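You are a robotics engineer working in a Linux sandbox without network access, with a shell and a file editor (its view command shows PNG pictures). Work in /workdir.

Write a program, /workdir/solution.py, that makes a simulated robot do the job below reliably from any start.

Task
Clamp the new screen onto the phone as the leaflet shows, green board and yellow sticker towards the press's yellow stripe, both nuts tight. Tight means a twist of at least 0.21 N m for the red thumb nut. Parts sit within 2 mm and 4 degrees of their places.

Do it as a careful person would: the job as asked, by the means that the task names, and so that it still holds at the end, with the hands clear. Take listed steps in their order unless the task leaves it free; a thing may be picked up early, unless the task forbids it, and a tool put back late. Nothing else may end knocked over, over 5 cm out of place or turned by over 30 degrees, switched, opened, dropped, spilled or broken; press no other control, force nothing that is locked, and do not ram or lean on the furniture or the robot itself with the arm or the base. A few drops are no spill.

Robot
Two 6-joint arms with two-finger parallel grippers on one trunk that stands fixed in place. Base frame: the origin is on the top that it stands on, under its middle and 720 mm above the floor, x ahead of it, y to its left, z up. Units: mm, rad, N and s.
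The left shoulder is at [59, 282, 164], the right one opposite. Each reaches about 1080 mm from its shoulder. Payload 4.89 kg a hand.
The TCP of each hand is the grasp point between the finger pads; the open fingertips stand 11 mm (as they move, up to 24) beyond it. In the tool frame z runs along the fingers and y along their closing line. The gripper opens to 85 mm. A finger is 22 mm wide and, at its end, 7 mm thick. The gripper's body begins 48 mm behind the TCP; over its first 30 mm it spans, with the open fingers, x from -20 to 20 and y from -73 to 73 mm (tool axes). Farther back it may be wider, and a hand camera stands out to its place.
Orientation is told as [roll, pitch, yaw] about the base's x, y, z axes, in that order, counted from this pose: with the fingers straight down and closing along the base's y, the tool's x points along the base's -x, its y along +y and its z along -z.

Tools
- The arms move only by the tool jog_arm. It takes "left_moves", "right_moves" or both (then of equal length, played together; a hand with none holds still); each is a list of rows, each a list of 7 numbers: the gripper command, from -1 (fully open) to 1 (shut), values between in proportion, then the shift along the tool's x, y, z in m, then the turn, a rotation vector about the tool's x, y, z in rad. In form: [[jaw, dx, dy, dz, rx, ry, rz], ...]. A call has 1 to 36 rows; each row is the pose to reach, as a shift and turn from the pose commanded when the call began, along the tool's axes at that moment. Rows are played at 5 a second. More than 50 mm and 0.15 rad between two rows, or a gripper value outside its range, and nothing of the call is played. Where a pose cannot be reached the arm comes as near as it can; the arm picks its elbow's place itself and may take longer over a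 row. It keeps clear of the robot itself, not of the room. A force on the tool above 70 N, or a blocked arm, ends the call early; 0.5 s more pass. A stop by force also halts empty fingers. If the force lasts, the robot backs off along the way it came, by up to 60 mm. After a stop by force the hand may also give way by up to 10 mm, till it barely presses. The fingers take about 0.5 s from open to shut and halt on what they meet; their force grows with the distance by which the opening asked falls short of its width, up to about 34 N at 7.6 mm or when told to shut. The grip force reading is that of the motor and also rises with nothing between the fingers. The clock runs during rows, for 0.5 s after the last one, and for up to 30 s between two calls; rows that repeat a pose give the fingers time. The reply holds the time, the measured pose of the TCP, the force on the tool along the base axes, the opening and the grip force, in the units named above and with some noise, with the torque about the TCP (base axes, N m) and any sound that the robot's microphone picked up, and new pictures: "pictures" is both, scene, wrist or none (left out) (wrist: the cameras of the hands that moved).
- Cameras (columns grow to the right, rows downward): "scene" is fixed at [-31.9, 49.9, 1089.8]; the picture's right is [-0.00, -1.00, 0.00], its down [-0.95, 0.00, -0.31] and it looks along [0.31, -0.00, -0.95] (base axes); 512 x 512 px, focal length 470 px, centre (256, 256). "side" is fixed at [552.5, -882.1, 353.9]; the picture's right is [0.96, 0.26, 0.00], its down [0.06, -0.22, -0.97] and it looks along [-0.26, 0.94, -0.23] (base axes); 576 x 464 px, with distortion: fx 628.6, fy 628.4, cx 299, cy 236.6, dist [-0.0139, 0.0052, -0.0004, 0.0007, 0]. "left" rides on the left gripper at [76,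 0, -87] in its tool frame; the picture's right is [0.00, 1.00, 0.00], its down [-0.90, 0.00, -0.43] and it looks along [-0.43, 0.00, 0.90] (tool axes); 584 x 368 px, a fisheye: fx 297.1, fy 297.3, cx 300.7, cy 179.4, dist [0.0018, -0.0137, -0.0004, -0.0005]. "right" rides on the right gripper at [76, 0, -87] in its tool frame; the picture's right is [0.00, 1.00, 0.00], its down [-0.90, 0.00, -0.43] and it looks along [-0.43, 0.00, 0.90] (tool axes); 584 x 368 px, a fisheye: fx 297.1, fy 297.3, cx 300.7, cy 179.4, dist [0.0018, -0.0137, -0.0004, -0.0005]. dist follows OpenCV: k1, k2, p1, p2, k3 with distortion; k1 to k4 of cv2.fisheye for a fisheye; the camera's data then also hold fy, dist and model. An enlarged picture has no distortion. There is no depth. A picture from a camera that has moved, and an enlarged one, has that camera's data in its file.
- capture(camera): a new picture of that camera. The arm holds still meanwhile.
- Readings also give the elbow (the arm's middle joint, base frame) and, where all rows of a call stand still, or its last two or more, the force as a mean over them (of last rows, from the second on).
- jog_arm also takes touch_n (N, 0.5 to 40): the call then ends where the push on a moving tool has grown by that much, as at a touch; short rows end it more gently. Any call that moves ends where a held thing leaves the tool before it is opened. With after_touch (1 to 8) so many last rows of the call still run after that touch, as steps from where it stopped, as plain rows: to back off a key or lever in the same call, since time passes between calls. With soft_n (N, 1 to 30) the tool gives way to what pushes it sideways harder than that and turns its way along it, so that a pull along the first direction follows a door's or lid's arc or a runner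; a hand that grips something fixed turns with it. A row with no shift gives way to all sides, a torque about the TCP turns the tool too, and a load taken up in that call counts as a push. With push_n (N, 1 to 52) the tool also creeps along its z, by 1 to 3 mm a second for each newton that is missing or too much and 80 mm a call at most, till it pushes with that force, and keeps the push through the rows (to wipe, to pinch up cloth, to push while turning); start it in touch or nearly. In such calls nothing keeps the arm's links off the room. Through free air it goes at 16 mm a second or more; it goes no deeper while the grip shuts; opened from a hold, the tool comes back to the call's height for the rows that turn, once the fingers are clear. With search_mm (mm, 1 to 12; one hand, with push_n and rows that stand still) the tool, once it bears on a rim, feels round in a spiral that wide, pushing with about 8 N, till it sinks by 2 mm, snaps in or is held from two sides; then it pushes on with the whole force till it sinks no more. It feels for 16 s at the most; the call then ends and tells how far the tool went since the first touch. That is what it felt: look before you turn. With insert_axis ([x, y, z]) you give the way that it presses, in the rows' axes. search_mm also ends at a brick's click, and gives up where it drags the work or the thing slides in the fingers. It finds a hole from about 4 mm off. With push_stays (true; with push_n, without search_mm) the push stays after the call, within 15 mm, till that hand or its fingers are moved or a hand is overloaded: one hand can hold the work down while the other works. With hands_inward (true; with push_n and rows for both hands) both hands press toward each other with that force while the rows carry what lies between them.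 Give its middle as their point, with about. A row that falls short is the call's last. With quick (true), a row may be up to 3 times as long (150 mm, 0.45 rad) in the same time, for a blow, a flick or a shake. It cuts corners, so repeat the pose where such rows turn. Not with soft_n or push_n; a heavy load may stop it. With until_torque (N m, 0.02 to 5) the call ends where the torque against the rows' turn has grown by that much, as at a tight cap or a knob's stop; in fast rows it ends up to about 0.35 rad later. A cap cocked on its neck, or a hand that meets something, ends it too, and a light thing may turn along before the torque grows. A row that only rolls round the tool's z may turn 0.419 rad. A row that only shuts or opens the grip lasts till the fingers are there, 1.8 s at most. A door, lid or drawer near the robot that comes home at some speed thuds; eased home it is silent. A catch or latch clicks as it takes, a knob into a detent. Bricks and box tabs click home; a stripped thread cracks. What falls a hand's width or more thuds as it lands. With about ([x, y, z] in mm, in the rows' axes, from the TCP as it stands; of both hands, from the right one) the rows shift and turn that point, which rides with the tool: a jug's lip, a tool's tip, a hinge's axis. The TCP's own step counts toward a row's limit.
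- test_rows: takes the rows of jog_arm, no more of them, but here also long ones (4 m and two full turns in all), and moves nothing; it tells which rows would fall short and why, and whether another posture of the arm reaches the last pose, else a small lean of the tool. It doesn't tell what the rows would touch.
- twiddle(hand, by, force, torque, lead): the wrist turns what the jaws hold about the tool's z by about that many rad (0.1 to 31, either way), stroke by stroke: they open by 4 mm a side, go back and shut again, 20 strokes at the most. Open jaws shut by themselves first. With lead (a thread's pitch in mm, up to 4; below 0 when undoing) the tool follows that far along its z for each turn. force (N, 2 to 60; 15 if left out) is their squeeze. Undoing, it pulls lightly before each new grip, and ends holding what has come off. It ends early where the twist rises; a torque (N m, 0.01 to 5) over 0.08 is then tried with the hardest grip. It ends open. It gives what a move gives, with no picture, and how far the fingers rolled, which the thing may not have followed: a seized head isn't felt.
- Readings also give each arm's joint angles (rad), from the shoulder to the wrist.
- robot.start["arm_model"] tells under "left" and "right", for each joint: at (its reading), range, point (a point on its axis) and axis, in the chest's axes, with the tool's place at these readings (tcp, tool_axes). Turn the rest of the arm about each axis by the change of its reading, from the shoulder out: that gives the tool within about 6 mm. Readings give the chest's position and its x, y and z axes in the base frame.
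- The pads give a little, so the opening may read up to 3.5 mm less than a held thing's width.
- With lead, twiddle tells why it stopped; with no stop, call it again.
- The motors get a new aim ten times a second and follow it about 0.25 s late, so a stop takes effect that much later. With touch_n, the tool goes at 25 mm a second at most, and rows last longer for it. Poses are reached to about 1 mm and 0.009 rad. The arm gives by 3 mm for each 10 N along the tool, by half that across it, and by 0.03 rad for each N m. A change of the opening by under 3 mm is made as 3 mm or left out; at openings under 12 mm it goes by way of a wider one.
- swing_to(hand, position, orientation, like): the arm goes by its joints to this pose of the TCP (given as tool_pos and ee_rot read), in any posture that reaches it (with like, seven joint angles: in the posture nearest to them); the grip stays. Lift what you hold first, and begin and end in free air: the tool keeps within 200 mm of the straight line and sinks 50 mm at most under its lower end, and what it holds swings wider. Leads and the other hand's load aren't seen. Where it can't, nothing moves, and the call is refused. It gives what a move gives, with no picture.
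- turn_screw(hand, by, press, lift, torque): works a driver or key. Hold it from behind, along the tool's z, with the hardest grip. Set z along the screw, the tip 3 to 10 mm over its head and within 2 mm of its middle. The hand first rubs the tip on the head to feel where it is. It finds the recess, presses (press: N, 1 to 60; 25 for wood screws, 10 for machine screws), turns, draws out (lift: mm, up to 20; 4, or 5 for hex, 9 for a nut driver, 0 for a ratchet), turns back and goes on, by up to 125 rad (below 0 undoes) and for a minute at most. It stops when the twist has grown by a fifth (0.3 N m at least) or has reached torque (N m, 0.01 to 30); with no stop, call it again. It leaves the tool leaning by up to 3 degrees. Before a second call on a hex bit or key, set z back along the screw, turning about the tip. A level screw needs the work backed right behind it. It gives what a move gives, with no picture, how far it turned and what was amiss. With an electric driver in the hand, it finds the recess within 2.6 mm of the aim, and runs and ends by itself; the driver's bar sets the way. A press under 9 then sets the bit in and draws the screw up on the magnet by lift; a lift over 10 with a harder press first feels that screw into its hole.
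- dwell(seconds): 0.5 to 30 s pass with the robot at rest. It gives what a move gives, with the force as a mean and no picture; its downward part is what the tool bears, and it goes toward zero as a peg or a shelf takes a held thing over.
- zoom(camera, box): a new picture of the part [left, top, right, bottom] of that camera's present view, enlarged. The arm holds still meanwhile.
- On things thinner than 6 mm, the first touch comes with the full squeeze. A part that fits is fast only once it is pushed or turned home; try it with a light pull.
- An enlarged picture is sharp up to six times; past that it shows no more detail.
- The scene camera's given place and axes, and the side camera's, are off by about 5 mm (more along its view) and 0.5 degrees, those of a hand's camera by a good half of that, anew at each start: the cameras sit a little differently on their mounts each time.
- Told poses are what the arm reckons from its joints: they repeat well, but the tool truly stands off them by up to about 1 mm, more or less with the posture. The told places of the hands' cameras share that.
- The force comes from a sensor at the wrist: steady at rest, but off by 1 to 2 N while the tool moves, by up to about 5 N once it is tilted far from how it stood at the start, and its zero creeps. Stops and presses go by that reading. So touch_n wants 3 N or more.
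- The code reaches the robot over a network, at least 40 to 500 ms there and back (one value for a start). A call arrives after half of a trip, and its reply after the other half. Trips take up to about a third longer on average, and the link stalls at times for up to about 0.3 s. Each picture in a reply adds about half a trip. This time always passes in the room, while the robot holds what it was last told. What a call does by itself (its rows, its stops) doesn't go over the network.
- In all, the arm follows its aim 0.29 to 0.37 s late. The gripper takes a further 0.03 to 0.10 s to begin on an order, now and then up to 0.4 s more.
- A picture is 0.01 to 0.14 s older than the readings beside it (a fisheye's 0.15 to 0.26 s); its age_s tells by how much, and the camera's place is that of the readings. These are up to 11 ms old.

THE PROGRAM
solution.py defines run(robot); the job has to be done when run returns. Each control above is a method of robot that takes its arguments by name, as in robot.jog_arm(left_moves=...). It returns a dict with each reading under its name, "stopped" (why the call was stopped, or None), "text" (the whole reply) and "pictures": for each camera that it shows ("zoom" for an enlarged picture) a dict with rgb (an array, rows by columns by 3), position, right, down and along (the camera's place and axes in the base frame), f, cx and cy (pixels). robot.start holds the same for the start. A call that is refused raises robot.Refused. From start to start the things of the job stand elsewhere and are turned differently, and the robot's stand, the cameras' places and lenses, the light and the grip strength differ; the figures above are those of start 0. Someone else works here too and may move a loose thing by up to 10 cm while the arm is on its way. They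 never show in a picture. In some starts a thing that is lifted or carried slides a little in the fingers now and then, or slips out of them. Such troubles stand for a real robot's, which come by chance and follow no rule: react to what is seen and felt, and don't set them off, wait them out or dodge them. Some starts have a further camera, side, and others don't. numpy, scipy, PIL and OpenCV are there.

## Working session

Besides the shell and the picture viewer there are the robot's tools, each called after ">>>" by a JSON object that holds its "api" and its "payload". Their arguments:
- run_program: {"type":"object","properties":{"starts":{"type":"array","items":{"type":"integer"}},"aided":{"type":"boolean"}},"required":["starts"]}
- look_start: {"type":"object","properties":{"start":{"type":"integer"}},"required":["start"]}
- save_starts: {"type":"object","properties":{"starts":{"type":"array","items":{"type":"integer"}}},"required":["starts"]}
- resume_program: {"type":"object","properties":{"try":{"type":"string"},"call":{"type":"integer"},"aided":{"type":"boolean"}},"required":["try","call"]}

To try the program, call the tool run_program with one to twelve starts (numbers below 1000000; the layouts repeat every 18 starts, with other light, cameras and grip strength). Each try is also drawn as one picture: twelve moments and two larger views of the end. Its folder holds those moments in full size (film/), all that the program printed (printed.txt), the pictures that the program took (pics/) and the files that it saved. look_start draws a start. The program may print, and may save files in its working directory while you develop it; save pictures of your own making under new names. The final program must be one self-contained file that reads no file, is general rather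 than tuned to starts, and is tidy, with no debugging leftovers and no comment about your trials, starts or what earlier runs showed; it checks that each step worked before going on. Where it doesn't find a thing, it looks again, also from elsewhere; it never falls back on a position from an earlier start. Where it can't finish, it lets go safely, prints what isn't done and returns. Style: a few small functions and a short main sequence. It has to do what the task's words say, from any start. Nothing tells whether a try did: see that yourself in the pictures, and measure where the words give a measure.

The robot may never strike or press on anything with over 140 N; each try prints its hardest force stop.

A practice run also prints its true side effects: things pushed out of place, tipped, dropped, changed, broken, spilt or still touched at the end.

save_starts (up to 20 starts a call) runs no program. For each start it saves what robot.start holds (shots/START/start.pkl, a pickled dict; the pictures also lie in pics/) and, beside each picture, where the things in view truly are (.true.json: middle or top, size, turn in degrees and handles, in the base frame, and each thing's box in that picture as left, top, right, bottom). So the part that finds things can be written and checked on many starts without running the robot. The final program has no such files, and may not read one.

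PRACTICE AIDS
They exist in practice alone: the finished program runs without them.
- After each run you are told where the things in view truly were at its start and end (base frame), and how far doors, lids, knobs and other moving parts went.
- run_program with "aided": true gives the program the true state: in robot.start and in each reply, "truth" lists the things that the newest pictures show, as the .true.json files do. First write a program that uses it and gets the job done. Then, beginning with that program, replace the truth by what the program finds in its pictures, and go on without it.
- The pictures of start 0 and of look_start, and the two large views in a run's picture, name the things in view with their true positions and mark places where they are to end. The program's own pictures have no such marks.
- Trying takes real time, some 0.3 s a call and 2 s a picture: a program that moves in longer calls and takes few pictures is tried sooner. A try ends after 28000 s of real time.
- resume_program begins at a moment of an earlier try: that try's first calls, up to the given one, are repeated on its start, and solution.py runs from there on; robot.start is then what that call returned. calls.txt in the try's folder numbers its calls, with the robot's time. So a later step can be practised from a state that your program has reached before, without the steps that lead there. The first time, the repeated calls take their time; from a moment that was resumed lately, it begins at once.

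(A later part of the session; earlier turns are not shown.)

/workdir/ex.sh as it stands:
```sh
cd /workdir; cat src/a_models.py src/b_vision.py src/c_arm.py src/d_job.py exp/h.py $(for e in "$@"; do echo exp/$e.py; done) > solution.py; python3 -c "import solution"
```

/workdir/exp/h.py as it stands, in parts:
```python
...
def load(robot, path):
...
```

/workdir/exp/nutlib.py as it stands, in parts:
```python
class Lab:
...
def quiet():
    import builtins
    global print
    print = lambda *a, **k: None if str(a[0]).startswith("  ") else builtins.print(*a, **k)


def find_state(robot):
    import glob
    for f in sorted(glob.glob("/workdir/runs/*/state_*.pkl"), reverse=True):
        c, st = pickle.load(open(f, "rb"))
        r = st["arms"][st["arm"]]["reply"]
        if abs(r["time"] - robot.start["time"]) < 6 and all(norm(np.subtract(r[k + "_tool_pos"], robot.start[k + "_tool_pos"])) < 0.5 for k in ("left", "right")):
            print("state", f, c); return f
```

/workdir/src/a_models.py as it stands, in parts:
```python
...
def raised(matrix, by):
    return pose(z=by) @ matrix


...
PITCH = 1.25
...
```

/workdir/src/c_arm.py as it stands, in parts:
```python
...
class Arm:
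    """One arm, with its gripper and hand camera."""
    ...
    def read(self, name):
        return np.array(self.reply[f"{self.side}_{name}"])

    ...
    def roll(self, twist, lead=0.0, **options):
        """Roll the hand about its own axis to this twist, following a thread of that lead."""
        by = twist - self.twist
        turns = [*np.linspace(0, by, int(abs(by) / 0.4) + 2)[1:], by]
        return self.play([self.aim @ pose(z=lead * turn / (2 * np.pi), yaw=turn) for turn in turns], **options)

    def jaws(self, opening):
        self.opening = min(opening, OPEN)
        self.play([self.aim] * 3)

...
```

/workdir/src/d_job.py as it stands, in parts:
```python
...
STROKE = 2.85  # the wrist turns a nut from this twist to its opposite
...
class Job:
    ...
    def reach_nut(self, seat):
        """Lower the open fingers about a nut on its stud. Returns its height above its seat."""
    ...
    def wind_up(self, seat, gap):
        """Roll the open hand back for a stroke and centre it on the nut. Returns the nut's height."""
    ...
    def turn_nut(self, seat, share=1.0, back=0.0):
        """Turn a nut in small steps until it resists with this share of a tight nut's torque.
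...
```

```bash
cd /workdir; awk '/===== thumb nut/{f=1} f' runs/028_start3/printed.txt | cut -c1-260
```

```text
===== thumb nut 477.4
saved 7 at call 233
  sighting [36.00 -88.00 0.00 | 0.00 0.00 0.00] 0.88
  plan right 8 0
  hover right [('[34.19 -88.52 -0.31 | 0.15 -0.16 -4.63]', 0.82), ('[34.20 -88.52 -0.31 | 0.15 -0.18 -4.61]', 0.81)]
  low [34.21 -89.38 0.25 | 0.24 -0.07 -3.09] 0.97
  grip [-0.23 -0.51 -26.26 | -0.25 -0.32 -135.10] 29.2 23.4 [-0.1  0.5  0. ]
  in hand [-0.22 0.06 -26.39 | 0.04 0.35 -0.00] 0.74 29.2 
  press [-1.08 1.09 0.43 | -0.03 -0.00 0.16] 0.95
  in hand [-0.27 0.16 -26.30 | 0.24 0.37 -0.00] 0.69 29.2 multi
  in hand [-0.14 0.23 -26.41 | 0.43 0.27 -0.00] 0.63 29.2 multi
  KEY 253 jog_arm stopped in row 11 (right hand) the force on the tool changed by as much as was asked; the commanded pose now lies on the row's line, as far along as the tool got
  in hand [0.48 0.34 -26.02 | 0.40 -0.53 -0.01] 0.59 28.8 multi
  down False [0.72 0.95 7.18 | 0.29 -0.65 -0.25] [-2.6  0.2 -0.5] [-0.07  0.09 -0.02]
  press [0.53 -0.06 0.00 | -0.01 0.00 0.27] 0.93
  seated [-0.05 0.15 7.52 | 0.19 -0.37 -0.00] 0.87
  press [0.24 0.23 0.12 | -0.03 -0.01 -0.02] 0.94
  seated [-0.09 0.12 7.75 | 0.02 -0.44 -0.00] 0.81
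  nut [-0.32 -0.38 7.53 | 0.00 0.01 -90.12] 0.81 7.75
  stroke True 5.7 [-0.4  0.4  0.2] [-0.1  -0.02  0.03]
  nut [-0.23 -0.10 6.40 | -0.00 0.01 -90.12] 0.81 6.47
  stroke True 5.7 [0.  0.3 0.4] [-0.04  0.   -0.01]
  nut [-0.49 -0.05 5.29 | 0.00 0.01 -90.11] 0.81 5.29
  stroke True 5.7 [-0.1  0.3  0.8] [-0.02 -0.05  0.  ]
  nut [-0.36 -0.11 4.14 | 0.00 0.00 -90.11] 0.76 4.16
  stroke True 5.7 [0.4 4.3 0.6] [0.07 0.02 0.03]
  nut [-0.19 -0.13 2.97 | -0.01 0.02 -90.11] 0.88 3.01
  stroke True 5.7 [-2.9 -0.3  1.6] [-0.11  0.1   0.03]
  nut [-0.22 -0.22 2.03 | -0.01 0.02 -90.11] 0.77 1.85
  stroke True 5.7 [-3.5  0.2  1.3] [-0.07 -0.05  0.03]
  nut [-0.46 -0.08 0.71 | -0.01 0.01 -90.10] 0.74 0.84
  stroke True 1.77 [-1.1 -0.1  3.4] [-0.01  0.04  0.03]
  nut [-0.45 0.12 0.64 | -0.00 0.00 -90.11] 0.74 0.4
  stroke True 0.8 [-0.6  0.4  3.3] [-0.07 -0.01  0.04]
  nut [-0.38 0.09 0.35 | 0.00 0.00 -90.12] 0.71 0.4
===== thumb nut 616.9
saved 8 at call 316
  sighting [410.00 -194.00 0.00 | 0.00 0.00 0.00] 0.88
  plan right 3 0
  hover right [('[412.10 -192.86 -0.26 | 0.03 -0.12 0.17]', 0.76), ('[412.12 -192.89 -0.20 | -0.01 -0.11 0.35]', 0.76)]
  low [412.21 -193.42 0.16 | 0.10 -0.01 -2.29] 0.94
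  grip [0.38 -0.09 -26.64 | 0.13 0.09 -165.01] 30.0 23.3 [ 0.  -0.1  0.8]
  in hand [0.58 0.10 -26.69 | 0.04 -0.32 0.00] 0.7 30.0 
  press [-0.41 -0.55 -0.30 | 0.03 -0.04 0.04] 0.96
  in hand [0.85 0.18 -26.86 | 0.17 -0.85 -0.00] 0.79 30.0 
  in hand [0.96 0.21 -26.98 | 0.28 -0.96 -0.00] 0.8 30.0 
  KEY 337 jog_arm stopped in row 10 (right hand) the force on the tool changed by as much as was asked; the commanded pose now lies on the row's line, as far along as the tool got
  in hand [1.51 0.24 -27.01 | 0.24 -2.07 -0.01] 0.81 30.0 
  down False [0.46 0.19 6.67 | 0.01 -1.15 -0.04] [ 2.3 -1.   0.4] [-0.06  0.05 -0.01]
  press [0.73 -0.30 -0.08 | -0.01 -0.06 0.07] 0.92
  seated [0.10 -0.04 7.48 | -0.15 -0.14 0.00] 0.89
  press [-0.12 0.33 -0.10 | -0.02 -0.05 0.05] 0.91
  seated [-0.03 -0.05 7.53 | -0.03 -0.14 0.00] 0.88
  nut [0.30 0.50 7.81 | 0.00 0.01 89.73] 0.88 7.53
  stroke True 5.7 [0.3 0.3 0.3] [-0.08  0.01  0.  ]
  nut [0.50 0.37 6.76 | 0.01 0.01 89.74] 0.85 6.59
  stroke True 5.7 [-2.7 -0.1  0.5] [0.02 0.13 0.01]
  nut [0.51 0.26 5.72 | 0.00 -0.00 89.74] 0.81 5.57
  stroke True 5.7 [-0.1  3.4  0.2] [ 0.02 -0.08  0.03]
  nut [0.35 0.23 4.43 | 0.00 -0.01 89.74] 0.78 4.54
  stroke True 5.7 [-0.2  0.7  0.8] [-0.05 -0.04  0.03]
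  nut [0.42 0.38 3.42 | 0.00 0.01 89.74] 0.87 3.33
  stroke True 5.7 [-1.   4.3  0.3] [-0.09  0.03  0.01]
  nut [0.45 0.53 2.73 | -0.00 0.01 89.73] 0.79 2.26
  stroke True 5.7 [-3.9 -0.6  0.3] [-0.08  0.18  0.03]
  nut [0.79 0.45 1.13 | -0.00 0.01 89.74] 0.74 1.44
  stroke True 4.18 [-0.9 -4.8  1.3] [0.05 0.   0.05]
  nut [0.76 -0.04 0.36 | 0.01 0.00 89.74] 0.7 0.4
saved 9 at call 394
  press [-0.62 0.24 0.01 | -0.02 -0.04 -0.27] 0.91
  seated [-0.07 -0.09 0.06 | 0.29 -0.24 -0.00] 0.81
  nut [0.51 0.53 0.01 | 0.01 0.01 90.01] 0.71 0.06
  turn -86.0 0.1 0.13 0.06 0.14
  KEY 410 jog_arm right hand out of reach, approached as far as the arm can row 2 (row 2: joint 6 at its end (1 is at the shoulder); short by 1.0 mm and 0.087 rad)
-> [177, 161] -90.0 [271.46 9.87 0.00 | 0.00 0.00 90.00] 782.7
  press [-0.25 0.50 0.12 | -0.02 -0.01 0.13] 0.94
  seated [-0.54 0.10 0.98 | 0.24 0.33 0.00] 0.81
  nut [-0.03 -0.14 0.67 | 0.00 -0.00 -90.14] 0.72 0.98
  turn 86.0 0.16 3.44 -0.01 0.02 0.02 0.04 0.03 0.03 0.00 0.03 0.04 0.04 0.09 0.04 0.06 0.08 0.08 0.07 0.08 0.05 0.09 0.09 0.07 0.09 0.09 0.11 0.13 0.04 0.06 0.04 0.02 0.02 0.04 0.07 0.11 0.13 0.06 0.03 0.04 0.03 0.05 0.06 0.10 0.11 0.01 -0.03 0.05 -0.02 -0.07
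-> [181, 354] -91.0 [270.95 9.62 0.00 | 0.00 0.00 90.13] 865.8
  press [3.53 -2.63 -0.08 | -0.02 -0.04 -1.85] 0.9
  press [0.14 0.15 0.05 | -0.01 -0.04 0.03] 0.9
  seated [-0.04 0.04 0.26 | 0.28 -0.35 -0.00] 0.77
  nut [0.48 0.68 0.50 | 0.01 0.01 91.70] 0.72 0.26
  turn -86.0 0.32 1.76 0.01 0.06 0.15 0.02 0.01 0.05 0.05 0.08 -0.01 0.06 0.27 0.29 0.28 0.31 0.27 0.22 0.30 0.29 0.30 0.24 0.17 0.11 0.12 0.10 0.07 0.05 0.08 -0.02 0.00 0.00 0.00 0.26 0.42
-> [126, 359] -92.0 [273.42 13.30 0.00 | 0.00 0.00 88.31] 925.7
  press [-0.05 0.16 0.16 | -0.02 -0.01 -0.12] 0.94
  seated [-0.45 -0.00 1.05 | 0.16 0.06 0.00] 0.83
  nut [0.03 -0.12 0.95 | -0.00 0.00 -88.18] 0.7 1.05
  turn 86.0 0.31 0.32 0.13 0.08 0.03 -0.04 0.27 0.44
-> [127, 359] -92.0 [273.26 13.25 0.00 | 0.00 0.00 88.19] 949.3
  press [-0.03 -0.29 -0.07 | -0.01 -0.05 -0.11] 0.92
  seated [-0.19 -0.06 0.00 | 0.29 -0.20 -0.00] 0.86
  nut [0.41 0.44 0.14 | 0.00 0.00 91.93] 0.68 0.0
  turn -86.0 0.31 0.2 0.03 -0.03 0.40
-> [126, 359] -92.0 [273.55 13.21 0.00 | 0.00 0.00 88.08] 979.0
  press [-0.46 0.77 0.15 | -0.02 -0.01 0.01] 0.95
  seated [-0.40 0.06 1.10 | 0.10 0.00 0.00] 0.82
  nut [0.13 -0.42 0.84 | -0.00 0.00 -88.07] 0.72 1.1
  turn 86.0 0.32 0.32 0.11 0.09 0.05 -0.06 0.25 0.43
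-> [126, 359] -92.0 [272.76 12.78 0.00 | 0.00 0.00 88.09] 1006.2
  press [0.12 -0.75 0.03 | -0.02 -0.04 -0.09] 0.92
  seated [-0.13 -0.16 0.10 | 0.25 -0.30 -0.00] 0.81
  nut [-0.04 0.21 0.12 | 0.01 0.00 92.00] 0.68 0.1
RAMP -86.0 -0.03 126 0.05/28.4/126 0.12/28.4/126 0.00/28.0/126 -0.18/27.6/126 -0.25/27.6/127 -0.23/27.6/128 -0.21/27.6/130 -0.14/27.6/132 [132, 359]
  press [-0.25 0.77 0.27 | -0.02 -0.00 0.08] 0.95
  seated [-0.32 -0.09 1.07 | 0.26 0.13 0.00] 0.77
  nut [0.30 -0.47 1.00 | -0.01 0.01 -88.07] 0.71 1.07
RAMP 86.0 -0.03 359 0.01/28.0/359 -0.45/28.0/359 -0.44/28.4/359 -0.43/28.4/359 -0.39/28.8/359 -0.34/29.2/359 -0.34/29.2/359 -0.32/29.6/359 -0.23/29.6/359 -0.28/29.6/359 -0.22/30.0/359 -0.24/30.0/359 -0.22/30.0/359 -0.23/30.0/359 -0.16/30.0/359 -0.12/30.0/359 -
Done: the screen is clamped and both nuts are tight.
```

```bash
cd /workdir; ls runs/028_start3 runs/028_start3/film | head -50; ls runs/028_start3/pics | tail -12; grep "turn 86.0 0.16" runs/028_start3/printed.txt; tail -5 runs/028_start3/calls.txt | cut -c1-200
```

```text
runs/028_start3:
calls.txt
film
film.png
pics
printed.txt
solution.py
state_0.pkl
state_1.pkl
state_2.pkl
state_3.pkl
state_4.pkl
state_5.pkl
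state_6.pkl
state_7.pkl
state_8.pkl
state_9.pkl

runs/028_start3/film:
00_0s.png
01_40s.png
02_80s.png
03_136s.png
04_197s.png
05_284s.png
06_361s.png
07_498s.png
08_685s.png
09_849s.png
10_992s.png
11_1121s.png
703_right.json
703_right.png
704_right.json
704_right.png
705_right.json
705_right.png
706_right.json
706_right.png
707_right.json
707_right.png
709_right.json
709_right.png
  turn 86.0 0.16 3.44 -0.01 0.02 0.02 0.04 0.03 0.03 0.00 0.03 0.04 0.04 0.09 0.04 0.06 0.08 0.08 0.07 0.08 0.05 0.09 0.09 0.07 0.09 0.09 0.11 0.13 0.04 0.06 0.04 0.02 0.02 0.04 0.07 0.11 0.13 0.06 0.03 0.04 0.03 0.05 0.06 0.10 0.11 0.01 -0.03 0.05 -0.02 -0.07 -0.05 -0.09 -0.15 -0.25 -0.12 0.11 0.11 0.07 0.21
656 1101.8 s jog_arm
657 1107.3 s jog_arm
658 1112.9 s jog_arm
659 1118.4 s jog_arm
660 1121.1 s jog_arm
```

```bash
cd /workdir; for s in 6 8 11; do echo "## $s"; awk '/===== thumb nut/{f=1} f' runs/028_start$s/printed.txt | grep -E "nut \[|seated|turn|->|stroke|=====" | cut -c1-330 | awk '{ if ($1=="nut") printf "nut(%s,%s) ", $4, $NF; else if ($1=="seated") printf "S(%s) ", $4; else if ($1=="stroke") printf "[%s %s] ", $2,$3; else print $0}'; done
```

```text
## 6
===== thumb nut 568.8
S(7.55) S(7.51) nut(7.75,7.51) [True 5.7] nut(6.89,6.53) [True 5.7] nut(5.61,5.64) [True 5.7] nut(4.51,4.49) [True 5.7] nut(3.46,3.37) [True 5.7] nut(2.35,2.29) [True 5.7] nut(1.29,1.2) [True 4.33] nut(0.45,0.4) ===== thumb nut 718.9
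S(7.61) S(7.58) nut(7.93,7.58) [True 5.7] nut(7.13,6.68) [True 5.7] nut(5.83,5.85) [True 5.7] nut(4.91,4.7) [True 5.7] nut(3.56,3.71) [True 5.7] nut(2.67,2.48) [True 5.7] nut(1.72,1.47) [False 5.7] nut(0.51,0.51) S(0.28) nut(0.51,0.28)   turn -86.0 0.1 0.21 -0.04 -0.10 0.11
-> [197, 166] -90.0 [220.71 10.49 0.00 | 0.00 0.00 90.07] 939.0
S(0.81) nut(0.19,0.81)   turn 86.0 0.18 0.3 0.10 0.11 0.11 0.14 0.15 0.15 0.19
-> [197, 149] -90.0 [220.59 10.37 0.00 | 0.00 0.00 90.14] 972.8
S(0.42) nut(0.57,0.42)   turn -86.0 0.35 1.23 0.20 0.22 0.23 0.23 0.15 0.28 0.22 0.27 0.23 0.23 0.25 0.29 0.22 0.16 0.14 0.19 0.17 0.11 0.11 0.03 -0.05 0.01 0.28 0.27 0.33 0.27 0.33 0.36
-> [160, 149] -90.0 [220.91 10.44 0.00 | 0.00 0.00 90.10] 1038.2
S(1.07) nut(0.38,1.07)   turn 86.0 0.35 0.22 0.15 0.21 0.29 0.34 0.39
-> [160, 142] -90.0 [220.74 10.41 0.00 | 0.00 0.00 90.07] 1065.9
S(0.38) nut(0.53,0.38)   turn -86.0 0.35 0.46 0.18 0.12 0.11 0.07 -0.02 -0.08 0.02 0.36
-> [159, 142] -90.0 [220.51 10.38 0.00 | 0.00 0.00 90.01] 1107.0
S(0.56) nut(0.48,0.56)   turn 86.0 0.35 0.24 0.00 -0.12 0.26 0.36
-> [159, 141] -90.0 [220.51 10.14 0.00 | 0.00 0.00 89.98] 1134.5
S(0.26) nut(0.25,0.26) S(0.38) nut(0.25,0.38) ## 8
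===== thumb nut 481.4
S(7.26) S(7.39) nut(7.24,7.39) [True 5.7] nut(6.35,6.16) [True 5.7] nut(4.93,5.15) [True 5.7] nut(3.96,3.87) [True 5.7] nut(2.76,2.79) [True 5.7] nut(1.86,1.64) [True 5.7] nut(0.54,0.65) [True 0.89] nut(-0.05,0.4) ===== thumb nut 632.1
S(7.53) S(7.31) nut(7.49,7.31) [True 5.7] nut(6.51,6.29) [True 5.7] nut(5.42,5.3) [True 5.7] nut(4.34,4.24) [True 5.7] nut(3.09,3.17) [True 5.7] nut(1.97,1.98) [True 5.7] nut(1.27,0.84) [True 3.64] nut(0.36,0.4) S(0.09) nut(0.43,0.09)   turn -86.0 0.1 1.24 0.03 0.03 0.03 0.02 0.02 0.03 -0.01 0.05 0.04 0.03 0.03 0.04 0.04 0.04 0.05 0.08 0.10 0.09 0.12
-> [20, 101] -90.0 [271.64 59.83 0.00 | 0.00 0.00 90.01] 866.9
S(0.70) nut(0.37,0.7)   turn 86.0 0.18 3.22 0.03 0.05 0.02 0.03 0.04 0.04 0.02 0.02 0.02 0.03 0.04 0.05 0.02 0.03 0.03 0.01 0.03 0.02 0.03 0.04 0.03 0.03 0.02 0.03 0.03 0.00 0.02 0.05 0.05 0.05 0.04 0.06 0.05 0.06 0.07 0.09 0.07 0.07 0.12 0.09 0.11 0.10 0.13 0.10 0.14 0.12 0.14 0.12 0.11 0.15 0.13 0.18
-> [20, 283] -90.0 [271.92 59.35 0.00 | 0.00 0.00 89.95] 961.8
S(-0.07) nut(0.02,-0.07)   turn -86.0 0.35 0.83 0.15 0.14 0.17 0.22 0.23 0.24 0.25 0.14 0.15 0.18 0.18 0.11 0.01 -0.04 -0.04 0.21 0.33 0.37
-> [2, 283] -90.0 [271.50 59.75 0.00 | 0.00 0.00 89.90] 1015.0
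S(0.47) nut(-0.17,0.47)   turn 86.0 0.35 0.22 0.25 0.27 0.34 0.34 0.35
-> [2, 275] -90.0 [271.75 59.39 0.00 | 0.00 0.00 89.76] 1045.5
S(-0.17) nut(-0.13,-0.17)   turn -86.0 0.35 0.14 0.23 0.34 0.40
-> [357, 275] -90.0 [271.36 59.53 0.00 | 0.00 0.00 89.82] 1081.9
S(0.02) nut(-0.20,0.02) S(0.04) nut(-0.21,0.04) ## 11
===== thumb nut 605.8
S(7.39) S(7.15) nut(7.47,7.15) [True 5.7] nut(6.18,6.23) [True 5.7] nut(5.33,5.06) [True 5.7] nut(4.25,4.11) [True 5.7] nut(2.98,3.07) [True 5.7] nut(2.00,1.87) [True 5.7] nut(0.71,0.83) [True 1.77] nut(0.52,0.4) ===== thumb nut 754.8
S(7.54) S(7.77) nut(7.44,7.77) [True 5.7] nut(6.13,6.42) [True 5.7] nut(5.02,5.09) [True 5.7] nut(3.87,3.91) [True 5.7] nut(2.71,2.75) [True 5.7] nut(1.35,1.59) [True 5.17] nut(0.26,0.4) S(0.90) nut(0.58,0.9)   turn -86.0 0.1 4.48 0.01 0.04 0.02 0.03 0.04 0.03 0.02 0.03 0.02 0.01 0.03 0.05 0.04 0.02 0.03 0.03 0.03 0.02 0.03 0.02 0.03 0.03 0.03 0.02 0.02 0.04 0.02 0.00 0.02 0.02 0.02 0.03 0.02 0.02 0.01 0.04 0.02 0.03 0.03 0.03 0.02 0.02 0.04 0.01 0.02 0.00 0.01 0.03 0.02 0.02 0.04 0.03 0.03 0.04 0.05 0.04 0.04 0.05 0.06 0.07 0.08 0.0
-> [313, 28] -90.0 [270.70 60.44 0.00 | 0.00 0.00 90.05] 1037.9
S(0.71) nut(0.70,0.71)   turn 86.0 0.18 2.33 0.04 0.03 0.03 0.04 0.03 0.02 0.03 0.05 0.03 0.03 0.03 0.02 0.03 0.00 0.02 0.03 0.02 0.03 0.05 0.04 0.06 0.07 0.08 0.05 0.08 0.11 0.09 0.04 0.10 0.14 0.16 0.09 0.14 0.14 0.15 0.01 0.08 0.12 0.19
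-> [313, 250] -90.0 [271.39 60.36 0.00 | 0.00 0.00 90.08] 1116.2
S(0.43) nut(-0.07,0.43)   turn -86.0 0.35 0.61 0.09 0.15 0.06 0.25 0.29 0.18 0.17 0.28 0.33 0.20 0.30 0.32 0.31 0.42
-> [283, 250] -90.0 [270.43 59.89 0.00 | 0.00 0.00 90.14] 1157.9
S(0.11) nut(0.19,0.11)   turn 86.0 0.35 0.06 0.44
-> [283, 246] -90.0 [271.06 60.39 0.00 | 0.00 0.00 90.17] 1178.6
S(0.28) nut(-0.40,0.28)   turn -86.0 0.35 0.1 0.29 0.42
-> [282, 246] -90.0 [270.28 60.40 0.00 | 0.00 0.00 90.13] 1209.3
S(0.48) nut(-0.27,0.48) S(0.07) nut(0.15,0.07) 
```

View /workdir/runs/028_start3/film.png

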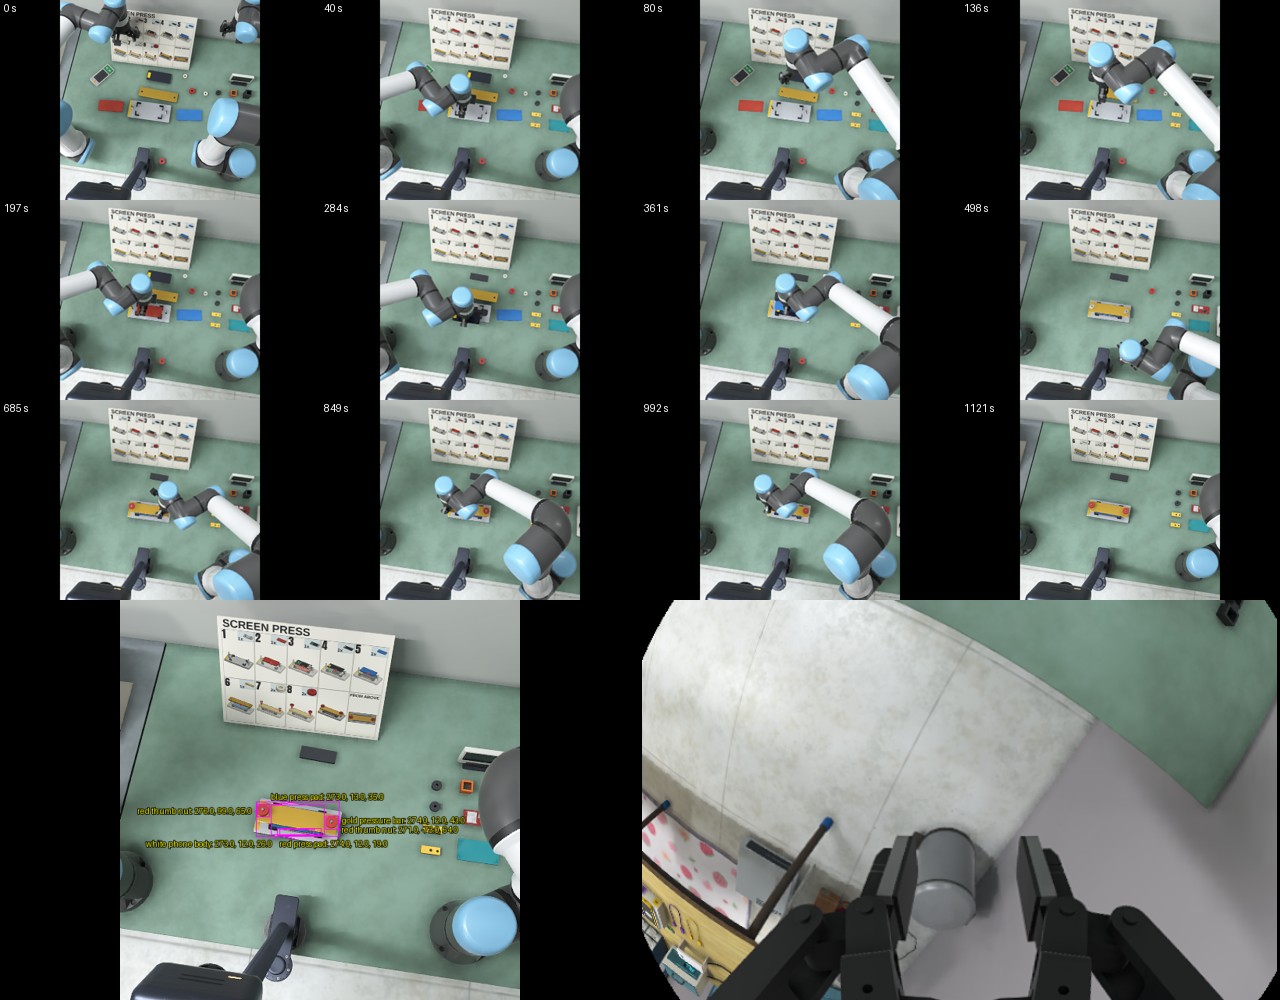

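```bash
cd /workdir; python3 - <<'E'
import pickle
c,st=pickle.load(open('runs/028_start3/state_9.pkl','rb'))
r=st['arms'][st['arm']]['reply']
print(r.keys()); print(r['text'][-600:]); 
import json
print(json.dumps(r.get('truth'))[:1500])
E
ls runs/028_start3/pics | grep zoom | tail -8
```

```text
dict_keys(['stopped', 'text', 'time', 'left_tool_pos', 'left_ee_rot', 'left_contact_force', 'left_torque', 'left_gripper_width', 'left_grip_force', 'left_joint angles', 'left_elbow', 'right_tool_pos', 'right_ee_rot', 'right_contact_force', 'right_torque', 'right_gripper_width', 'right_grip_force', 'right_joint angles', 'right_elbow', "right joints allow a turn about the tool's z of", 'chest position', 'chest axes', 'truth', 'pictures'])
pper_width: 70.0
left_grip_force: 0.0
left_joint angles: [-2.618, -0.45, 0.0, 1.854, 1.403, 1.573, 0.012]
left_elbow: [224.1, 334.0, 546.9]
right_tool_pos: [272.6, -75.9, 84.3]
right_ee_rot: [0.002, 0.002, -2.764]
right_contact_force: [-0.1, 0.1, 0.5]
right_torque: [0.0, -0.02, 0.0]
right_gripper_width: 42.0
right_grip_force: 0.0
right_joint angles: [0.681, -0.023, 0.0, 2.327, 2.304, 1.573, -2.838]
right_elbow: [48.2, -420.0, 589.1]
right joints allow a turn about the tool's z of: [5.76, -0.175]
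chest position: [-0.0, -0.2, 164.1]
chest axes: [[1.0, 0.0, 0.0], [0.0, 1.0, 0.0], [0.0, 0.0, 1.0]]
[{"name": "red press pad", "centre": [272.0, 9.0, 19.0], "size": [128.0, 58.0, 6.0], "yaw": 90.0, "tilt": 0, "foot_top_z": [16.0, 22.0]}, {"name": "white phone body", "centre": [272.0, 9.0, 26.0], "size": [128.0, 58.0, 8.0], "yaw": -89.0, "tilt": 0, "foot_top_z": [22.0, 30.0]}, {"name": "new phone screen", "centre": [272.0, 10.0, 30.0], "size": [128.0, 58.0, 4.0], "yaw": -89.0, "tilt": 0, "foot_top_z": [28.0, 32.0]}, {"name": "blue press pad", "centre": [272.0, 10.0, 35.0], "size": [128.0, 58.0, 6.0], "yaw": -90.0, "tilt": 0, "foot_top_z": [32.0, 38.0]}, {"name": "gold pressure bar", "centre": [272.0, 9.0, 43.0], "size": [202.0, 50.0, 10.0], "yaw": -90.0, "tilt": 0, "foot_top_z": [38.0, 48.0]}, {"name": "white collar", "centre": [271.0, 95.0, 53.0], "size": [22.0, 22.0, 9.0], "yaw": -69.0, "tilt": 0, "foot_top_z": [48.0, 57.0]}, {"name": "white collar", "centre": [272.0, -76.0, 52.0], "size": [22.0, 22.0, 9.0], "yaw": 42.0, "tilt": 0, "foot_top_z": [48.0, 57.0]}, {"name": "red thumb nut", "centre": [272.0, -77.0, 64.0], "size": [30.0, 30.0, 15.0], "yaw": 73.0, "tilt": 0, "foot_top_z": [57.0, 72.0]}, {"name": "red thumb nut", "centre": [271.0, 95.0, 65.0], "size": [30.0, 30.0, 15.0], "yaw": 71.0, "tilt": 0, "foot_top_z": [57.0, 72.0]}, {"name": "screen press", "centre": [271.0, 9.0, 37.0], "size": [214.0, 92.0, 74.0], "yaw": -90.0, "tilt": 0, "foot_top_z": [0.0, 75.0]}, {"name": "screen rest", "centre": [466.0, -11.0, 4.0], "size": [96.0, 34.0, 8.0], "yaw": -93.0, "tilt": 0, "
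649_zoom.json
649_zoom.png
668_zoom.json
668_zoom.png
669_zoom.json
669_zoom.png
672_zoom.json
672_zoom.png
```

```bash
cd /workdir; cat > exp/e15.py <<'E'

def zs(reply):
    t = reply.get("truth") or []
    out = []
    for key in ("red thumb", "white collar", "gold pressure"):
        for e in sorted([e for e in t if key in e["name"]], key=lambda e: e["centre"][1]):
            out.append(f"{(e['centre'][2] + sum(e['foot_top_z']) / 2) / 2:.2f}" + (f"/{e['yaw']:.0f}" if key != "gold pressure" else "") + (f"t{e['tilt']}" if e["tilt"] else ""))
    p = [e for e in t if e["name"] == "screen press"]
    return " ".join(out) + (f" P{p[0]['centre']} {p[0]['yaw']} {p[0]['tilt']}" if p else "")

def run(robot):
    lab = Lab(robot, find_state(robot))
    job = lab.job
    m, p = [s for _, s in lab.job.placed[:-3:-1]]
    arm = job.arm
    play = Arm.play
    def logged(self, poses, **k):
        r = play(self, poses, **k)
        print("P", round(self.twist, 2), self.read("tool_pos")[2], self.read("gripper_width"), self.read("contact_force"), self.read("torque"), zs(self.reply))
        return r
    Arm.play = logged
    job.turn_nut(m, 0.3, back=0.45)
    job.turn_nut(p, 0.5)
    job.reach_nut(m)
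E
bash ex.sh nutlib e15
```

```text
(no output)
```

>>> {"api": "resume_program", "payload": {"try": "028_start3", "call": 394, "aided": true}}

```text
start 3: the program ran to its end; ended at 879 s after 91 calls; force stops 0; side effects: none; picture: runs/029_start3/film.png
truly, at the start (base frame, mm): red press pad middle [274.0, 212.0, 3.0], turned 95.0 degrees; white phone body middle [435.0, 291.0, 4.0], turned 143.0 degrees; new phone screen middle [466.0, -11.0, 10.0], turned -93.0 degrees; blue press pad middle [283.0, -194.0, 3.0], turned -83.0 degrees; gold pressure bar middle [368.0, -21.0, 5.0], turned -93.0 degrees; white collar middle [492.0, -148.0, 5.0], turned -131.0 degrees; white collar middle [410.0, -265.0, 5.0], turned 163.0 degrees; red thumb nut middle [412.0, -194.0, 8.0], turned -14.0 degrees; red thumb nut middle [35.0, -89.0, 8.0], turned 58.0 degrees; screen press leaflet middle [623.0, 48.0, 133.0], turned -89.0 degrees; small white monitor middle [505.0, -435.0, 43.0], turned -90.0 degrees; monitor rest middle [505.0, -435.0, 9.0], turned -90.0 degrees; screen rest middle [466.0, -11.0, 4.0], turned -93.0 degrees; black thumb nut middle [423.0, -330.0, 8.0], turned -90.0 degrees; short orange spacer middle [430.0, -407.0, 10.0], turned -90.0 degrees; long black spacer middle [430.0, -475.0, 28.0], turned -90.0 degrees
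truly, at the end (base frame, mm): red press pad middle [271.0, 10.0, 19.0], turned 90.0 degrees; white phone body middle [271.0, 10.0, 26.0], turned -90.0 degrees; new phone screen middle [271.0, 11.0, 30.0], turned -89.0 degrees; blue press pad middle [271.0, 11.0, 35.0], turned -89.0 degrees; gold pressure bar middle [271.0, 10.0, 43.0], turned -90.0 degrees; white collar middle [272.0, 96.0, 52.0], turned -70.0 degrees; white collar middle [271.0, -75.0, 53.0], turned 41.0 degrees; red thumb nut middle [271.0, -75.0, 64.0], turned 87.0 degrees; red thumb nut middle [271.0, 97.0, 64.0], turned -108.0 degrees; screen press middle [271.0, 11.0, 37.0], turned -90.0 degrees; screen rest middle [466.0, -11.0, 4.0], turned -93.0 degrees; gold board clamp middle [250.0, -330.0, 4.0], turned -90.0 degrees; gold board clamp middle [305.0, -330.0, 4.0], turned -90.0 degrees; black thumb nut middle [365.0, -330.0, 8.0], turned -90.0 degrees; black thumb nut middle [423.0, -330.0, 8.0], turned -90.0 degrees; screen press leaflet middle [623.0, 48.0, 133.0], turned -89.0 degrees
64.25/-69 52.75/42 52.25/-70 43.00 P[271.0, 11.0, 37.0] -90.0 0
P 0.22 85.0 30.0 [0.4 4.2 0.3] [-0.06  0.01  0.02] 64.75/97 64.25/-71 52.75/42 52.25/-70 43.00 P[271.0, 10.0, 37.0] -90.0 0
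P 0.14 84.7 30.0 [ 0.5  2.4 -2.9] [ 0.08  0.07 -0.04] 64.75/96 64.25/-72 52.75/42 52.25/-70 43.00 P[271.0, 11.0, 37.0] -90.0 0
P 0.08 84.9 30.0 [-1.7  0.1  0.2] [-0.24  0.19  0.04] 64.75/95 64.25/-73 52.75/42 52.25/-70 43.00 P[271.0, 11.0, 37.0] -90.0 0
P 0.0 84.7 29.6 [-1.8  2.7  0.2] [ 0.04  0.11 -0.11] 64.25/92 64.25/-74 52.75/42 52.25/-70 43.00 P[271.0, 11.0, 37.0] -90.0 0
P -0.07 84.7 29.2 [-4.6 -1.6  4.1] [-0.15  0.16 -0.07] 64.25/90 64.25/-75 52.75/42 52.25/-70 43.00 P[271.0, 11.0, 37.0] -90.0 0
P -0.14 84.9 28.8 [-0.8  2.4  0.3] [-0.06  0.14 -0.17] 64.25/88 64.25/-74 52.75/42 52.25/-70 43.00 P[271.0, 11.0, 37.0] -90.0 0
P -0.21 84.9 28.0 [-3.1 -2.5 -0.3] [-0.26  0.05 -0.03] 64.25/88 64.25/-73 52.75/41 52.25/-70 43.00 P[272.0, 11.0, 37.0] -90.0 0
P -0.28 84.7 28.0 [ 1.   3.6 -1. ] [0.11 0.15 0.04] 64.25/92 64.25/-74 52.75/41 52.25/-70 43.00 P[272.0, 11.0, 37.0] -90.0 0
P -0.34 84.8 28.0 [ 0.9  5.7 -1.1] [0.1  0.07 0.08] 64.25/94 64.25/-77 52.75/41 52.25/-70 43.00 P[272.0, 11.0, 37.0] -90.0 0
P -0.41 84.9 28.0 [0.  4.  0.2] [-0.05  0.08  0.12] 64.25/92 64.25/-81 52.75/41 52.25/-70 43.00 P[271.0, 11.0, 37.0] -90.0 0
P -0.45 84.8 28.0 [-4.1 -1.8  7.7] [-0.18  0.05  0.18] 64.25/92 64.25/-84 52.75/41 52.25/-70 43.00 P[271.0, 11.0, 37.0] -90.0 0
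  turn 86.0 0.16 3.3 0.02 0.03 0.01 0.02 0.02 0.03 0.03 0.03 0.03 0.06 0.06 0.05 0.04 0.06 0.08 0.08 0.09 0.08 0.10 0.09 0.07 0.10 0.11 0.15 0.14 0.07 0.08 0.02 0.10 0.03 0.02 0.06 0.08 0.07 0.07 0.14 0.05 0.01 0.06 0.02 0.09 0.11 0.10 -0.03 0.01 -0.05 0.03 -0.12 -0.08 -0.18 -0.04 0.03 0.07 0.11 0.17
P -0.45 82.7 42.4 [0.1 0.6 0.6] [-0.08  0.    0.  ] 64.25/92 64.25/-90 52.75/41 52.25/-70 43.00 P[271.0, 11.0, 37.0] -90.0 0
P -0.45 136.1 42.4 [ 0.6 -0.3 -0.5] [ 0.05  0.06 -0.01] 64.25/92 64.25/-93 52.75/41 52.25/-70 43.00 P[271.0, 11.0, 37.0] -90.0 0
P -2.27 135.4 42.4 [0.3 0.9 0.5] [-0.13  0.04  0.  ] 64.25/85 64.25/-108 52.75/41 52.25/-70 43.00 P[271.0, 11.0, 37.0] -90.0 0
P -2.3 135.2 42.4 [-0.1 -0.2  0.2] [ 0.03 -0.04  0.  ] 64.75/91 64.25/-106 52.75/41 52.25/-70 43.00 P[271.0, 11.0, 37.0] -90.0 0
  press [1.32 -0.48 -0.11 | -0.02 -0.05 -0.24] 0.92
  seated [-0.10 -0.06 0.10 | 0.45 -0.27 -0.00] 0.81
P -2.25 84.4 42.4 [-0.2  0.8  0.6] [-0.11 -0.04  0.01] 64.75/87 64.25/-108 52.75/41 52.25/-70 43.00 P[271.0, 11.0, 37.0] -90.0 0
```

```bash
cd /workdir; cut -c1-150 runs/029_start3/printed.txt | sed -e 's/P\[/[/' | awk 'NR<=68' | sed -e 's/  */ /g'
```

```text
state /workdir/runs/028_start3/state_9.pkl 394
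P 2.85 135.0 42.0 [ 0.5 0.4 -0.3] [-0.06 0.05 -0.02] 64.25/73 64.75/71 52.25/42 52.75/-69 43.00 [271.0, 9.0, 37.0] -90.0 0
P -2.27 134.5 42.0 [0.3 0.8 0.1] [-0.13 0.04 -0.01] 64.25/73 64.75/71 52.25/42 52.75/-69 43.00 [271.0, 9.0, 37.0] -90.0 0
P -2.3 134.7 42.0 [-0.2 -0.1 -0.1] [ 0.02 -0.04 -0.01] 64.25/73 64.75/71 52.25/42 52.75/-69 43.00 [271.0, 9.0, 37.0] -90.0 0
 press [-0.85 0.17 0.02 | -0.01 -0.04 -0.20] 0.91
 seated [-0.25 0.05 0.37 | 0.27 -0.16 -0.00] 0.81
P -2.24 84.7 42.0 [0.2 0.5 0.8] [-0.07 0.02 0.01] 64.25/73 64.75/71 52.25/42 52.75/-69 43.00 [271.0, 9.0, 37.0] -90.0 0
P 2.85 84.4 42.0 [0.2 0.2 0.7] [-0.03 0.02 -0.01] 64.25/73 64.75/71 52.25/42 52.75/-69 43.00 [271.0, 9.0, 37.0] -90.0 0
 nut [0.10 0.36 0.18 | 0.01 0.01 89.94] 0.7 0.37
P 2.85 84.4 42.0 [0.2 0.1 0.6] [-0.01 0.02 -0.01] 64.25/73 64.75/71 52.25/42 52.75/-69 43.00 [271.0, 9.0, 37.0] -90.0 0
P 2.85 84.5 29.6 [ 0.1 -0.2 0.8] [ 0.16 0.13 -0.06] 64.25/73 64.75/71 52.25/42 52.75/-69 43.00 [271.0, 9.0, 37.0] -90.0 0
P 2.78 84.5 29.6 [0.3 0.2 0. ] [-0.08 0.06 0.11] 64.25/70 64.75/71 52.25/42 52.75/-69 43.00 [271.0, 9.0, 37.0] -90.0 0
 turn -86.0 0.1 0.07 0.13
 KEY 409 jog_arm right hand out of reach, approached as far as the arm can row 2 (row 2: joint 6 at its end (1 is at the shoulder); short by 1.0 mm a
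P 3.07 84.6 29.6 [0.2 0.3 0.4] [-0.02 0.06 -0.06] 64.25/86 64.75/71 52.25/42 52.75/-69 43.00 [271.0, 9.0, 37.0] -90.0 0
P 3.07 84.5 42.0 [0.1 0.2 0.1] [-0.03 -0.01 0. ] 64.25/86 64.75/71 52.25/42 52.75/-69 43.00 [271.0, 9.0, 37.0] -90.0 0
P 3.07 135.0 42.0 [ 0.3 0.2 -0.5] [-0.02 0.04 -0.01] 64.25/86 64.75/71 52.25/42 52.75/-69 43.00 [271.0, 9.0, 37.0] -90.0 0
P 0.66 134.6 41.6 [ 0. -0.2 0.1] [ 0.03 -0.02 -0.01] 64.25/86 64.75/71 52.25/42 52.75/-69 43.00 [271.0, 9.0, 37.0] -90.0 0
P 0.67 134.5 41.6 [0.3 0.6 0.3] [-0.09 0.04 0. ] 64.25/86 64.75/71 52.25/42 52.75/-69 43.00 [271.0, 9.0, 37.0] -90.0 0
 press [0.03 0.70 0.09 | -0.02 0.00 0.04] 0.94
 seated [-0.34 0.07 0.50 | 0.28 0.46 0.00] 0.82
P 0.64 85.0 41.6 [0.5 0. 0.4] [0. 0.06 0.01] 64.25/86 64.75/71 52.25/42 52.75/-69 43.00 [271.0, 9.0, 37.0] -90.0 0
P 2.85 84.8 42.0 [0.4 0.3 0.6] [-0.04 0.04 0. ] 64.25/86 64.75/71 52.25/42 52.75/-69 43.00 [271.0, 9.0, 37.0] -90.0 0
 nut [-0.05 -0.13 0.21 | 0.01 -0.00 -90.11] 0.72 0.5
P 2.85 83.8 41.6 [-0.1 0.4 0.3] [-0.06 -0.03 0.01] 64.25/86 64.75/71 52.25/42 52.75/-69 43.00 [271.0, 9.0, 37.0] -90.0 0
P 2.85 83.9 29.2 [0.5 0.8 0.3] [-0.15 -0.02 0.02] 64.25/86 64.75/71 52.25/42 52.75/-69 43.00 [271.0, 9.0, 37.0] -90.0 0
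P 2.78 83.9 29.2 [ 0.2 -0.1 0.6] [-0.03 -0.01 0.03] 64.25/86 64.75/66 52.25/42 52.75/-69 43.00 [271.0, 9.0, 37.0] -90.0 0
P 2.71 83.8 29.2 [-0.1 -0.4 0.5] [ 0.03 -0.06 0.04] 64.25/86 64.75/62 52.25/42 52.75/-69 43.00 [271.0, 9.0, 37.0] -90.0 0
P 2.64 83.8 29.2 [0.3 0.2 0.1] [-0.04 0.02 0.02] 64.25/86 64.75/59 52.25/42 52.75/-69 43.00 [271.0, 9.0, 37.0] -90.0 0
P 2.58 83.8 29.2 [0.2 0.2 0.4] [-0.06 0.02 0.03] 64.25/86 64.75/55 52.25/42 52.75/-69 43.00 [271.0, 9.0, 37.0] -90.0 0
P 2.5 83.8 29.2 [-0.2 -0.3 0.8] [-0.01 -0.05 0.03] 64.25/86 64.75/50 52.25/42 52.75/-69 43.00 [271.0, 9.0, 37.0] -90.0 0
P 2.44 83.8 29.2 [ 0.5 -0.2 0.2] [0. 0.06 0.04] 64.25/86 64.75/46 52.25/42 52.75/-69 43.00 [271.0, 9.0, 37.0] -90.0 0
P 2.37 83.8 29.2 [ 0.2 -0.3 0.3] [0. 0.01 0.04] 64.25/86 64.75/42 52.25/42 52.75/-69 43.00 [271.0, 9.0, 37.0] -90.0 0
P 2.3 83.8 29.2 [0.6 0. 0.4] [-0.05 0.05 0.04] 64.25/86 64.75/39 52.25/42 52.75/-69 43.00 [271.0, 9.0, 37.0] -90.0 0
P 2.23 83.8 29.2 [ 0. -0.3 0.4] [ 0. -0.02 0.04] 64.25/86 64.25/34 52.25/42 52.25/-69 43.00 [271.0, 9.0, 37.0] -90.0 0
P 2.16 83.7 29.2 [0.3 0.1 0.3] [-0.06 0.04 0.07] 64.25/86 64.25/30 52.25/42 52.25/-69 43.00 [271.0, 9.0, 37.0] -90.0 0
P 2.09 83.7 29.2 [0.1 0.1 0.5] [-0.06 0. 0.07] 64.25/86 64.25/26 52.25/42 52.25/-69 43.00 [271.0, 9.0, 37.0] -90.0 0
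P 2.02 83.8 29.2 [ 0.2 -0.3 0. ] [-0.02 0.02 0.06] 64.25/86 64.25/22 52.25/42 52.25/-69 43.00 [271.0, 9.0, 37.0] -90.0 0
P 1.95 83.8 29.2 [ 0.2 -0.2 0.6] [0.03 0. 0.05] 64.25/86 64.25/18 52.25/42 52.25/-69 43.00 [271.0, 9.0, 37.0] -90.0 0
P 1.88 83.8 29.2 [-0.1 0.3 -0.3] [-0.05 -0.05 0.07] 64.25/86 64.25/15 52.25/42 52.25/-69 43.00 [271.0, 9.0, 37.0] -90.0 0
P 1.81 83.8 29.2 [ 0.5 0.2 -3.5] [ 0. -0.01 0.09] 64.25/86 64.25/11 52.25/42 52.25/-69 43.00 [271.0, 9.0, 37.0] -90.0 0
P 1.77 83.8 29.2 [ 0.6 0.6 -4.3] [-0.03 0. 0.09] 64.25/86 64.25/8 52.25/42 52.25/-69 43.00 [271.0, 9.0, 37.0] -90.0 0
P 1.73 83.8 29.2 [ 0.2 0.8 -3.6] [-0.1 -0.02 0.1 ] 64.25/86 64.25/6 52.25/42 52.25/-69 43.00 [271.0, 9.0, 37.0] -90.0 0
P 1.69 83.8 29.2 [ 0.6 1.2 -3.8] [-0.06 0.03 0.09] 64.25/86 64.25/4 52.25/42 52.25/-69 43.00 [271.0, 9.0, 37.0] -90.0 0
P 1.65 83.8 29.2 [ 0.4 1. -3.3] [-0.09 0.01 0.11] 64.25/86 64.25/1 52.25/42 52.25/-69 43.00 [271.0, 9.0, 37.0] -90.0 0
P 1.61 83.8 29.2 [ 0. 0.4 -2.9] [-0.08 0.01 0.1 ] 64.25/86 64.25/-1 52.25/42 52.25/-69 43.00 [271.0, 9.0, 37.0] -90.0 0
P 1.57 83.8 29.2 [ 0.2 0.5 -3.4] [-0.09 -0.01 0.08] 64.25/86 64.25/-3 52.25/42 52.25/-69 43.00 [271.0, 9.0, 37.0] -90.0 0
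P 1.5 83.8 29.2 [-0.2 -3.5 -2.5] [ 0.05 -0.07 0.11] 64.25/86 64.25/-7 52.25/42 52.25/-69 43.00 [271.0, 9.0, 37.0] -90.0 0
P 1.46 83.8 29.2 [ 1. -2.5 -4.4] [ 0. -0.02 0.12] 64.25/86 64.25/-9 52.25/42 52.25/-69 43.00 [271.0, 9.0, 37.0] -90.0 0
P 1.42 83.8 29.2 [ 0.7 -0.6 -3.1] [-0.18 0.04 0.16] 64.25/86 64.25/-12 52.25/42 52.25/-69 43.00 [271.0, 9.0, 37.0] -90.0 0
P 1.38 83.8 29.2 [ 1.6 -3.4 -4.1] [-0.19 0.11 0.15] 64.25/86 64.25/-14 52.25/42 52.25/-69 43.00 [271.0, 9.0, 37.0] -90.0 0
P 1.34 83.8 29.2 [ 0.5 0. -2.3] [ 0. -0.04 0.08] 64.25/87 64.25/-16 52.25/42 52.25/-69 43.00 [271.0, 9.0, 37.0] -90.0 0
P 1.27 83.9 29.2 [-0.5 -3.6 0.7] [-0.07 -0.09 0.09] 64.25/87 64.25/-20 52.25/42 52.25/-69 43.00 [271.0, 10.0, 37.0] -90.0 0
P 1.23 84.0 29.2 [-1.2 -1.4 0. ] [-0.08 -0.07 0.03] 64.25/89 64.25/-22 52.25/42 52.25/-69 43.00 [271.0, 10.0, 37.0] -90.0 0
P 1.16 84.0 29.2 [-1.3 -2. 0.4] [-0.12 -0.06 0.11] 64.25/90 64.25/-26 52.75/42 52.25/-69 43.00 [271.0, 10.0, 37.0] -90.0 0
P 1.12 83.9 29.2 [-0.3 -0.9 -0.1] [-0.01 0.05 0.04] 64.25/92 64.25/-29 52.75/42 52.25/-69 43.00 [271.0, 10.0, 37.0] -90.0 0
P 1.05 83.9 29.2 [-0.4 -0.6 0.4] [-0.09 0.13 0.03] 64.25/93 64.25/-33 52.75/42 52.25/-69 43.00 [271.0, 10.0, 37.0] -90.0 0
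P 0.98 84.2 29.2 [ 0.1 1.6 -2. ] [-0.04 -0.01 0.07] 64.25/94 64.25/-37 52.75/42 52.25/-69 43.00 [271.0, 10.0, 37.0] -90.0 0
P 0.91 84.3 29.6 [ 1. 2.3 -3. ] [0. 0.03 0.09] 64.25/94 64.25/-40 52.75/42 52.25/-69 43.00 [271.0, 10.0, 37.0] -90.0 0
P 0.87 84.6 29.6 [ 0.7 2.2 -3.5] [ 0.05 -0.03 0.08] 64.25/94 64.25/-43 52.75/42 52.25/-69 43.00 [271.0, 10.0, 37.0] -90.0 0
P 0.8 84.8 29.6 [ 0.2 1.3 -2.2] [0.14 0.07 0.08] 64.25/94 64.25/-46 52.75/42 52.25/-69 43.00 [271.0, 10.0, 37.0] -90.0 0
P 0.73 84.7 29.6 [-0.7 0.3 0.3] [-0.05 0.09 0.15] 64.25/94 64.25/-50 52.75/42 52.25/-70 43.00 [272.0, 10.0, 37.0] -90.0 0
P 0.69 84.8 29.6 [ 0. 1.9 -3.2] [ 0.08 -0.03 0.06] 64.25/96 64.25/-53 52.75/42 52.25/-70 43.00 [272.0, 10.0, 37.0] -90.0 0
P 0.62 84.7 29.6 [ 0.4 3.1 -0.4] [-0.01 0.03 0.02] 64.25/96 64.25/-57 52.75/42 52.25/-70 43.00 [271.0, 10.0, 37.0] -90.0 0
P 0.55 84.8 29.6 [-2.5 -2.7 4.9] [0. 0.05 0.07] 64.25/95 64.25/-60 52.75/42 52.25/-70 43.00 [271.0, 10.0, 37.0] -90.0 0
P 0.48 84.7 29.6 [-0.5 2.7 -0.6] [0.04 0.13 0.03] 64.25/97 64.25/-63 52.75/42 52.25/-69 43.00 [271.0, 10.0, 37.0] -90.0 0
P 0.41 84.7 29.6 [-4.7 -4.2 10.1] [-0.14 0.11 0.1 ] 64.75/99 64.25/-65 52.75/42 52.25/-69 43.00 [271.0, 10.0, 37.0] -90.0 0
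P 0.37 84.7 29.6 [-2.4 -2.7 7.6] [-0.26 -0.06 0.12] 64.75/102 64.25/-66 52.75/42 52.25/-70 43.00 [271.0, 10.0, 37.0] -90.0 0
```

```bash
cd /workdir; cat > exp/lab2.py <<'E'

def zs(reply):
    t = reply.get("truth") or []
    p = [e for e in t if e["name"] == "screen press"]
    if p: zs.p = p[0]["yaw"]
    n = sorted([e for e in t if "red thumb" in e["name"]], key=lambda e: e["centre"][1])
    return [int((e["yaw"] - zs.p) % 360) for e in n]

def zz(reply):
    t = reply.get("truth") or []
    out = []
    for key in ("red thumb", "white collar", "gold pressure"):
        for e in sorted([e for e in t if key in e["name"]], key=lambda e: e["centre"][1]):
            out.append(f"{(e['centre'][2] + sum(e['foot_top_z']) / 2) / 2:.2f}")
    p = [e for e in t if e["name"] == "screen press"]
    return " ".join(out) + (f" P{p[0]['centre'][:2]} {p[0]['yaw']}" if p else "")

def visit(job, seat, angle, torque, push=0.0, step=0.06, pre=0.0):
    arm = job.arm
    job.wind_up(seat, job.reach_nut(seat)) if angle > 0 else (job.wind_up(seat, job.reach_nut(seat)), arm.roll(STROKE - 1.571 * 2))
    zero = job.robot.dwell(seconds=0.5)[f"{arm.side}_torque"][2]
    before = zs(arm.reply)
    arm.jaws(0)
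    if push: arm.play([raised(arm.aim, -push)] * 2)
    t0, log = arm.twist, []
    if pre: arm.roll(arm.twist - pre, PITCH)
    while abs(arm.twist - t0) < abs(angle) - 0.02:
        arm.roll(arm.twist - step * np.sign(angle), PITCH)
        felt, f = arm.read("torque")[2] - zero, arm.read("contact_force")
        log.append(f"{felt * 100:.0f}/{f[2]:.0f}" + "~" * int(norm(f[:2]) > 2))
        if felt > torque: break
    took = t0 - arm.twist
    arm.jaws(42)
    print("V", seat[0, 3], before, "->", zs(arm.reply), round(took, 2), zz(arm.reply), " ".join(log))
    return took
E
cat > exp/e16.py <<'E'

def run(robot):
    quiet()
    lab = Lab(robot, find_state(robot))
    job = lab.job
    m, p = [s for _, s in lab.job.placed[:-3:-1]]
    visit(job, p, 3.5, 0.2, push=1.5)
    visit(job, m, 1.5, 0.3, push=1.5)
    visit(job, p, 1.5, 0.3, push=1.5)
    visit(job, m, 1.5, 0.3, push=1.5)
    job.reach_nut(p); print(zs(job.arm.reply), zz(job.arm.reply))
E
bash ex.sh nutlib lab2 e16
```

```text
(no output)
```

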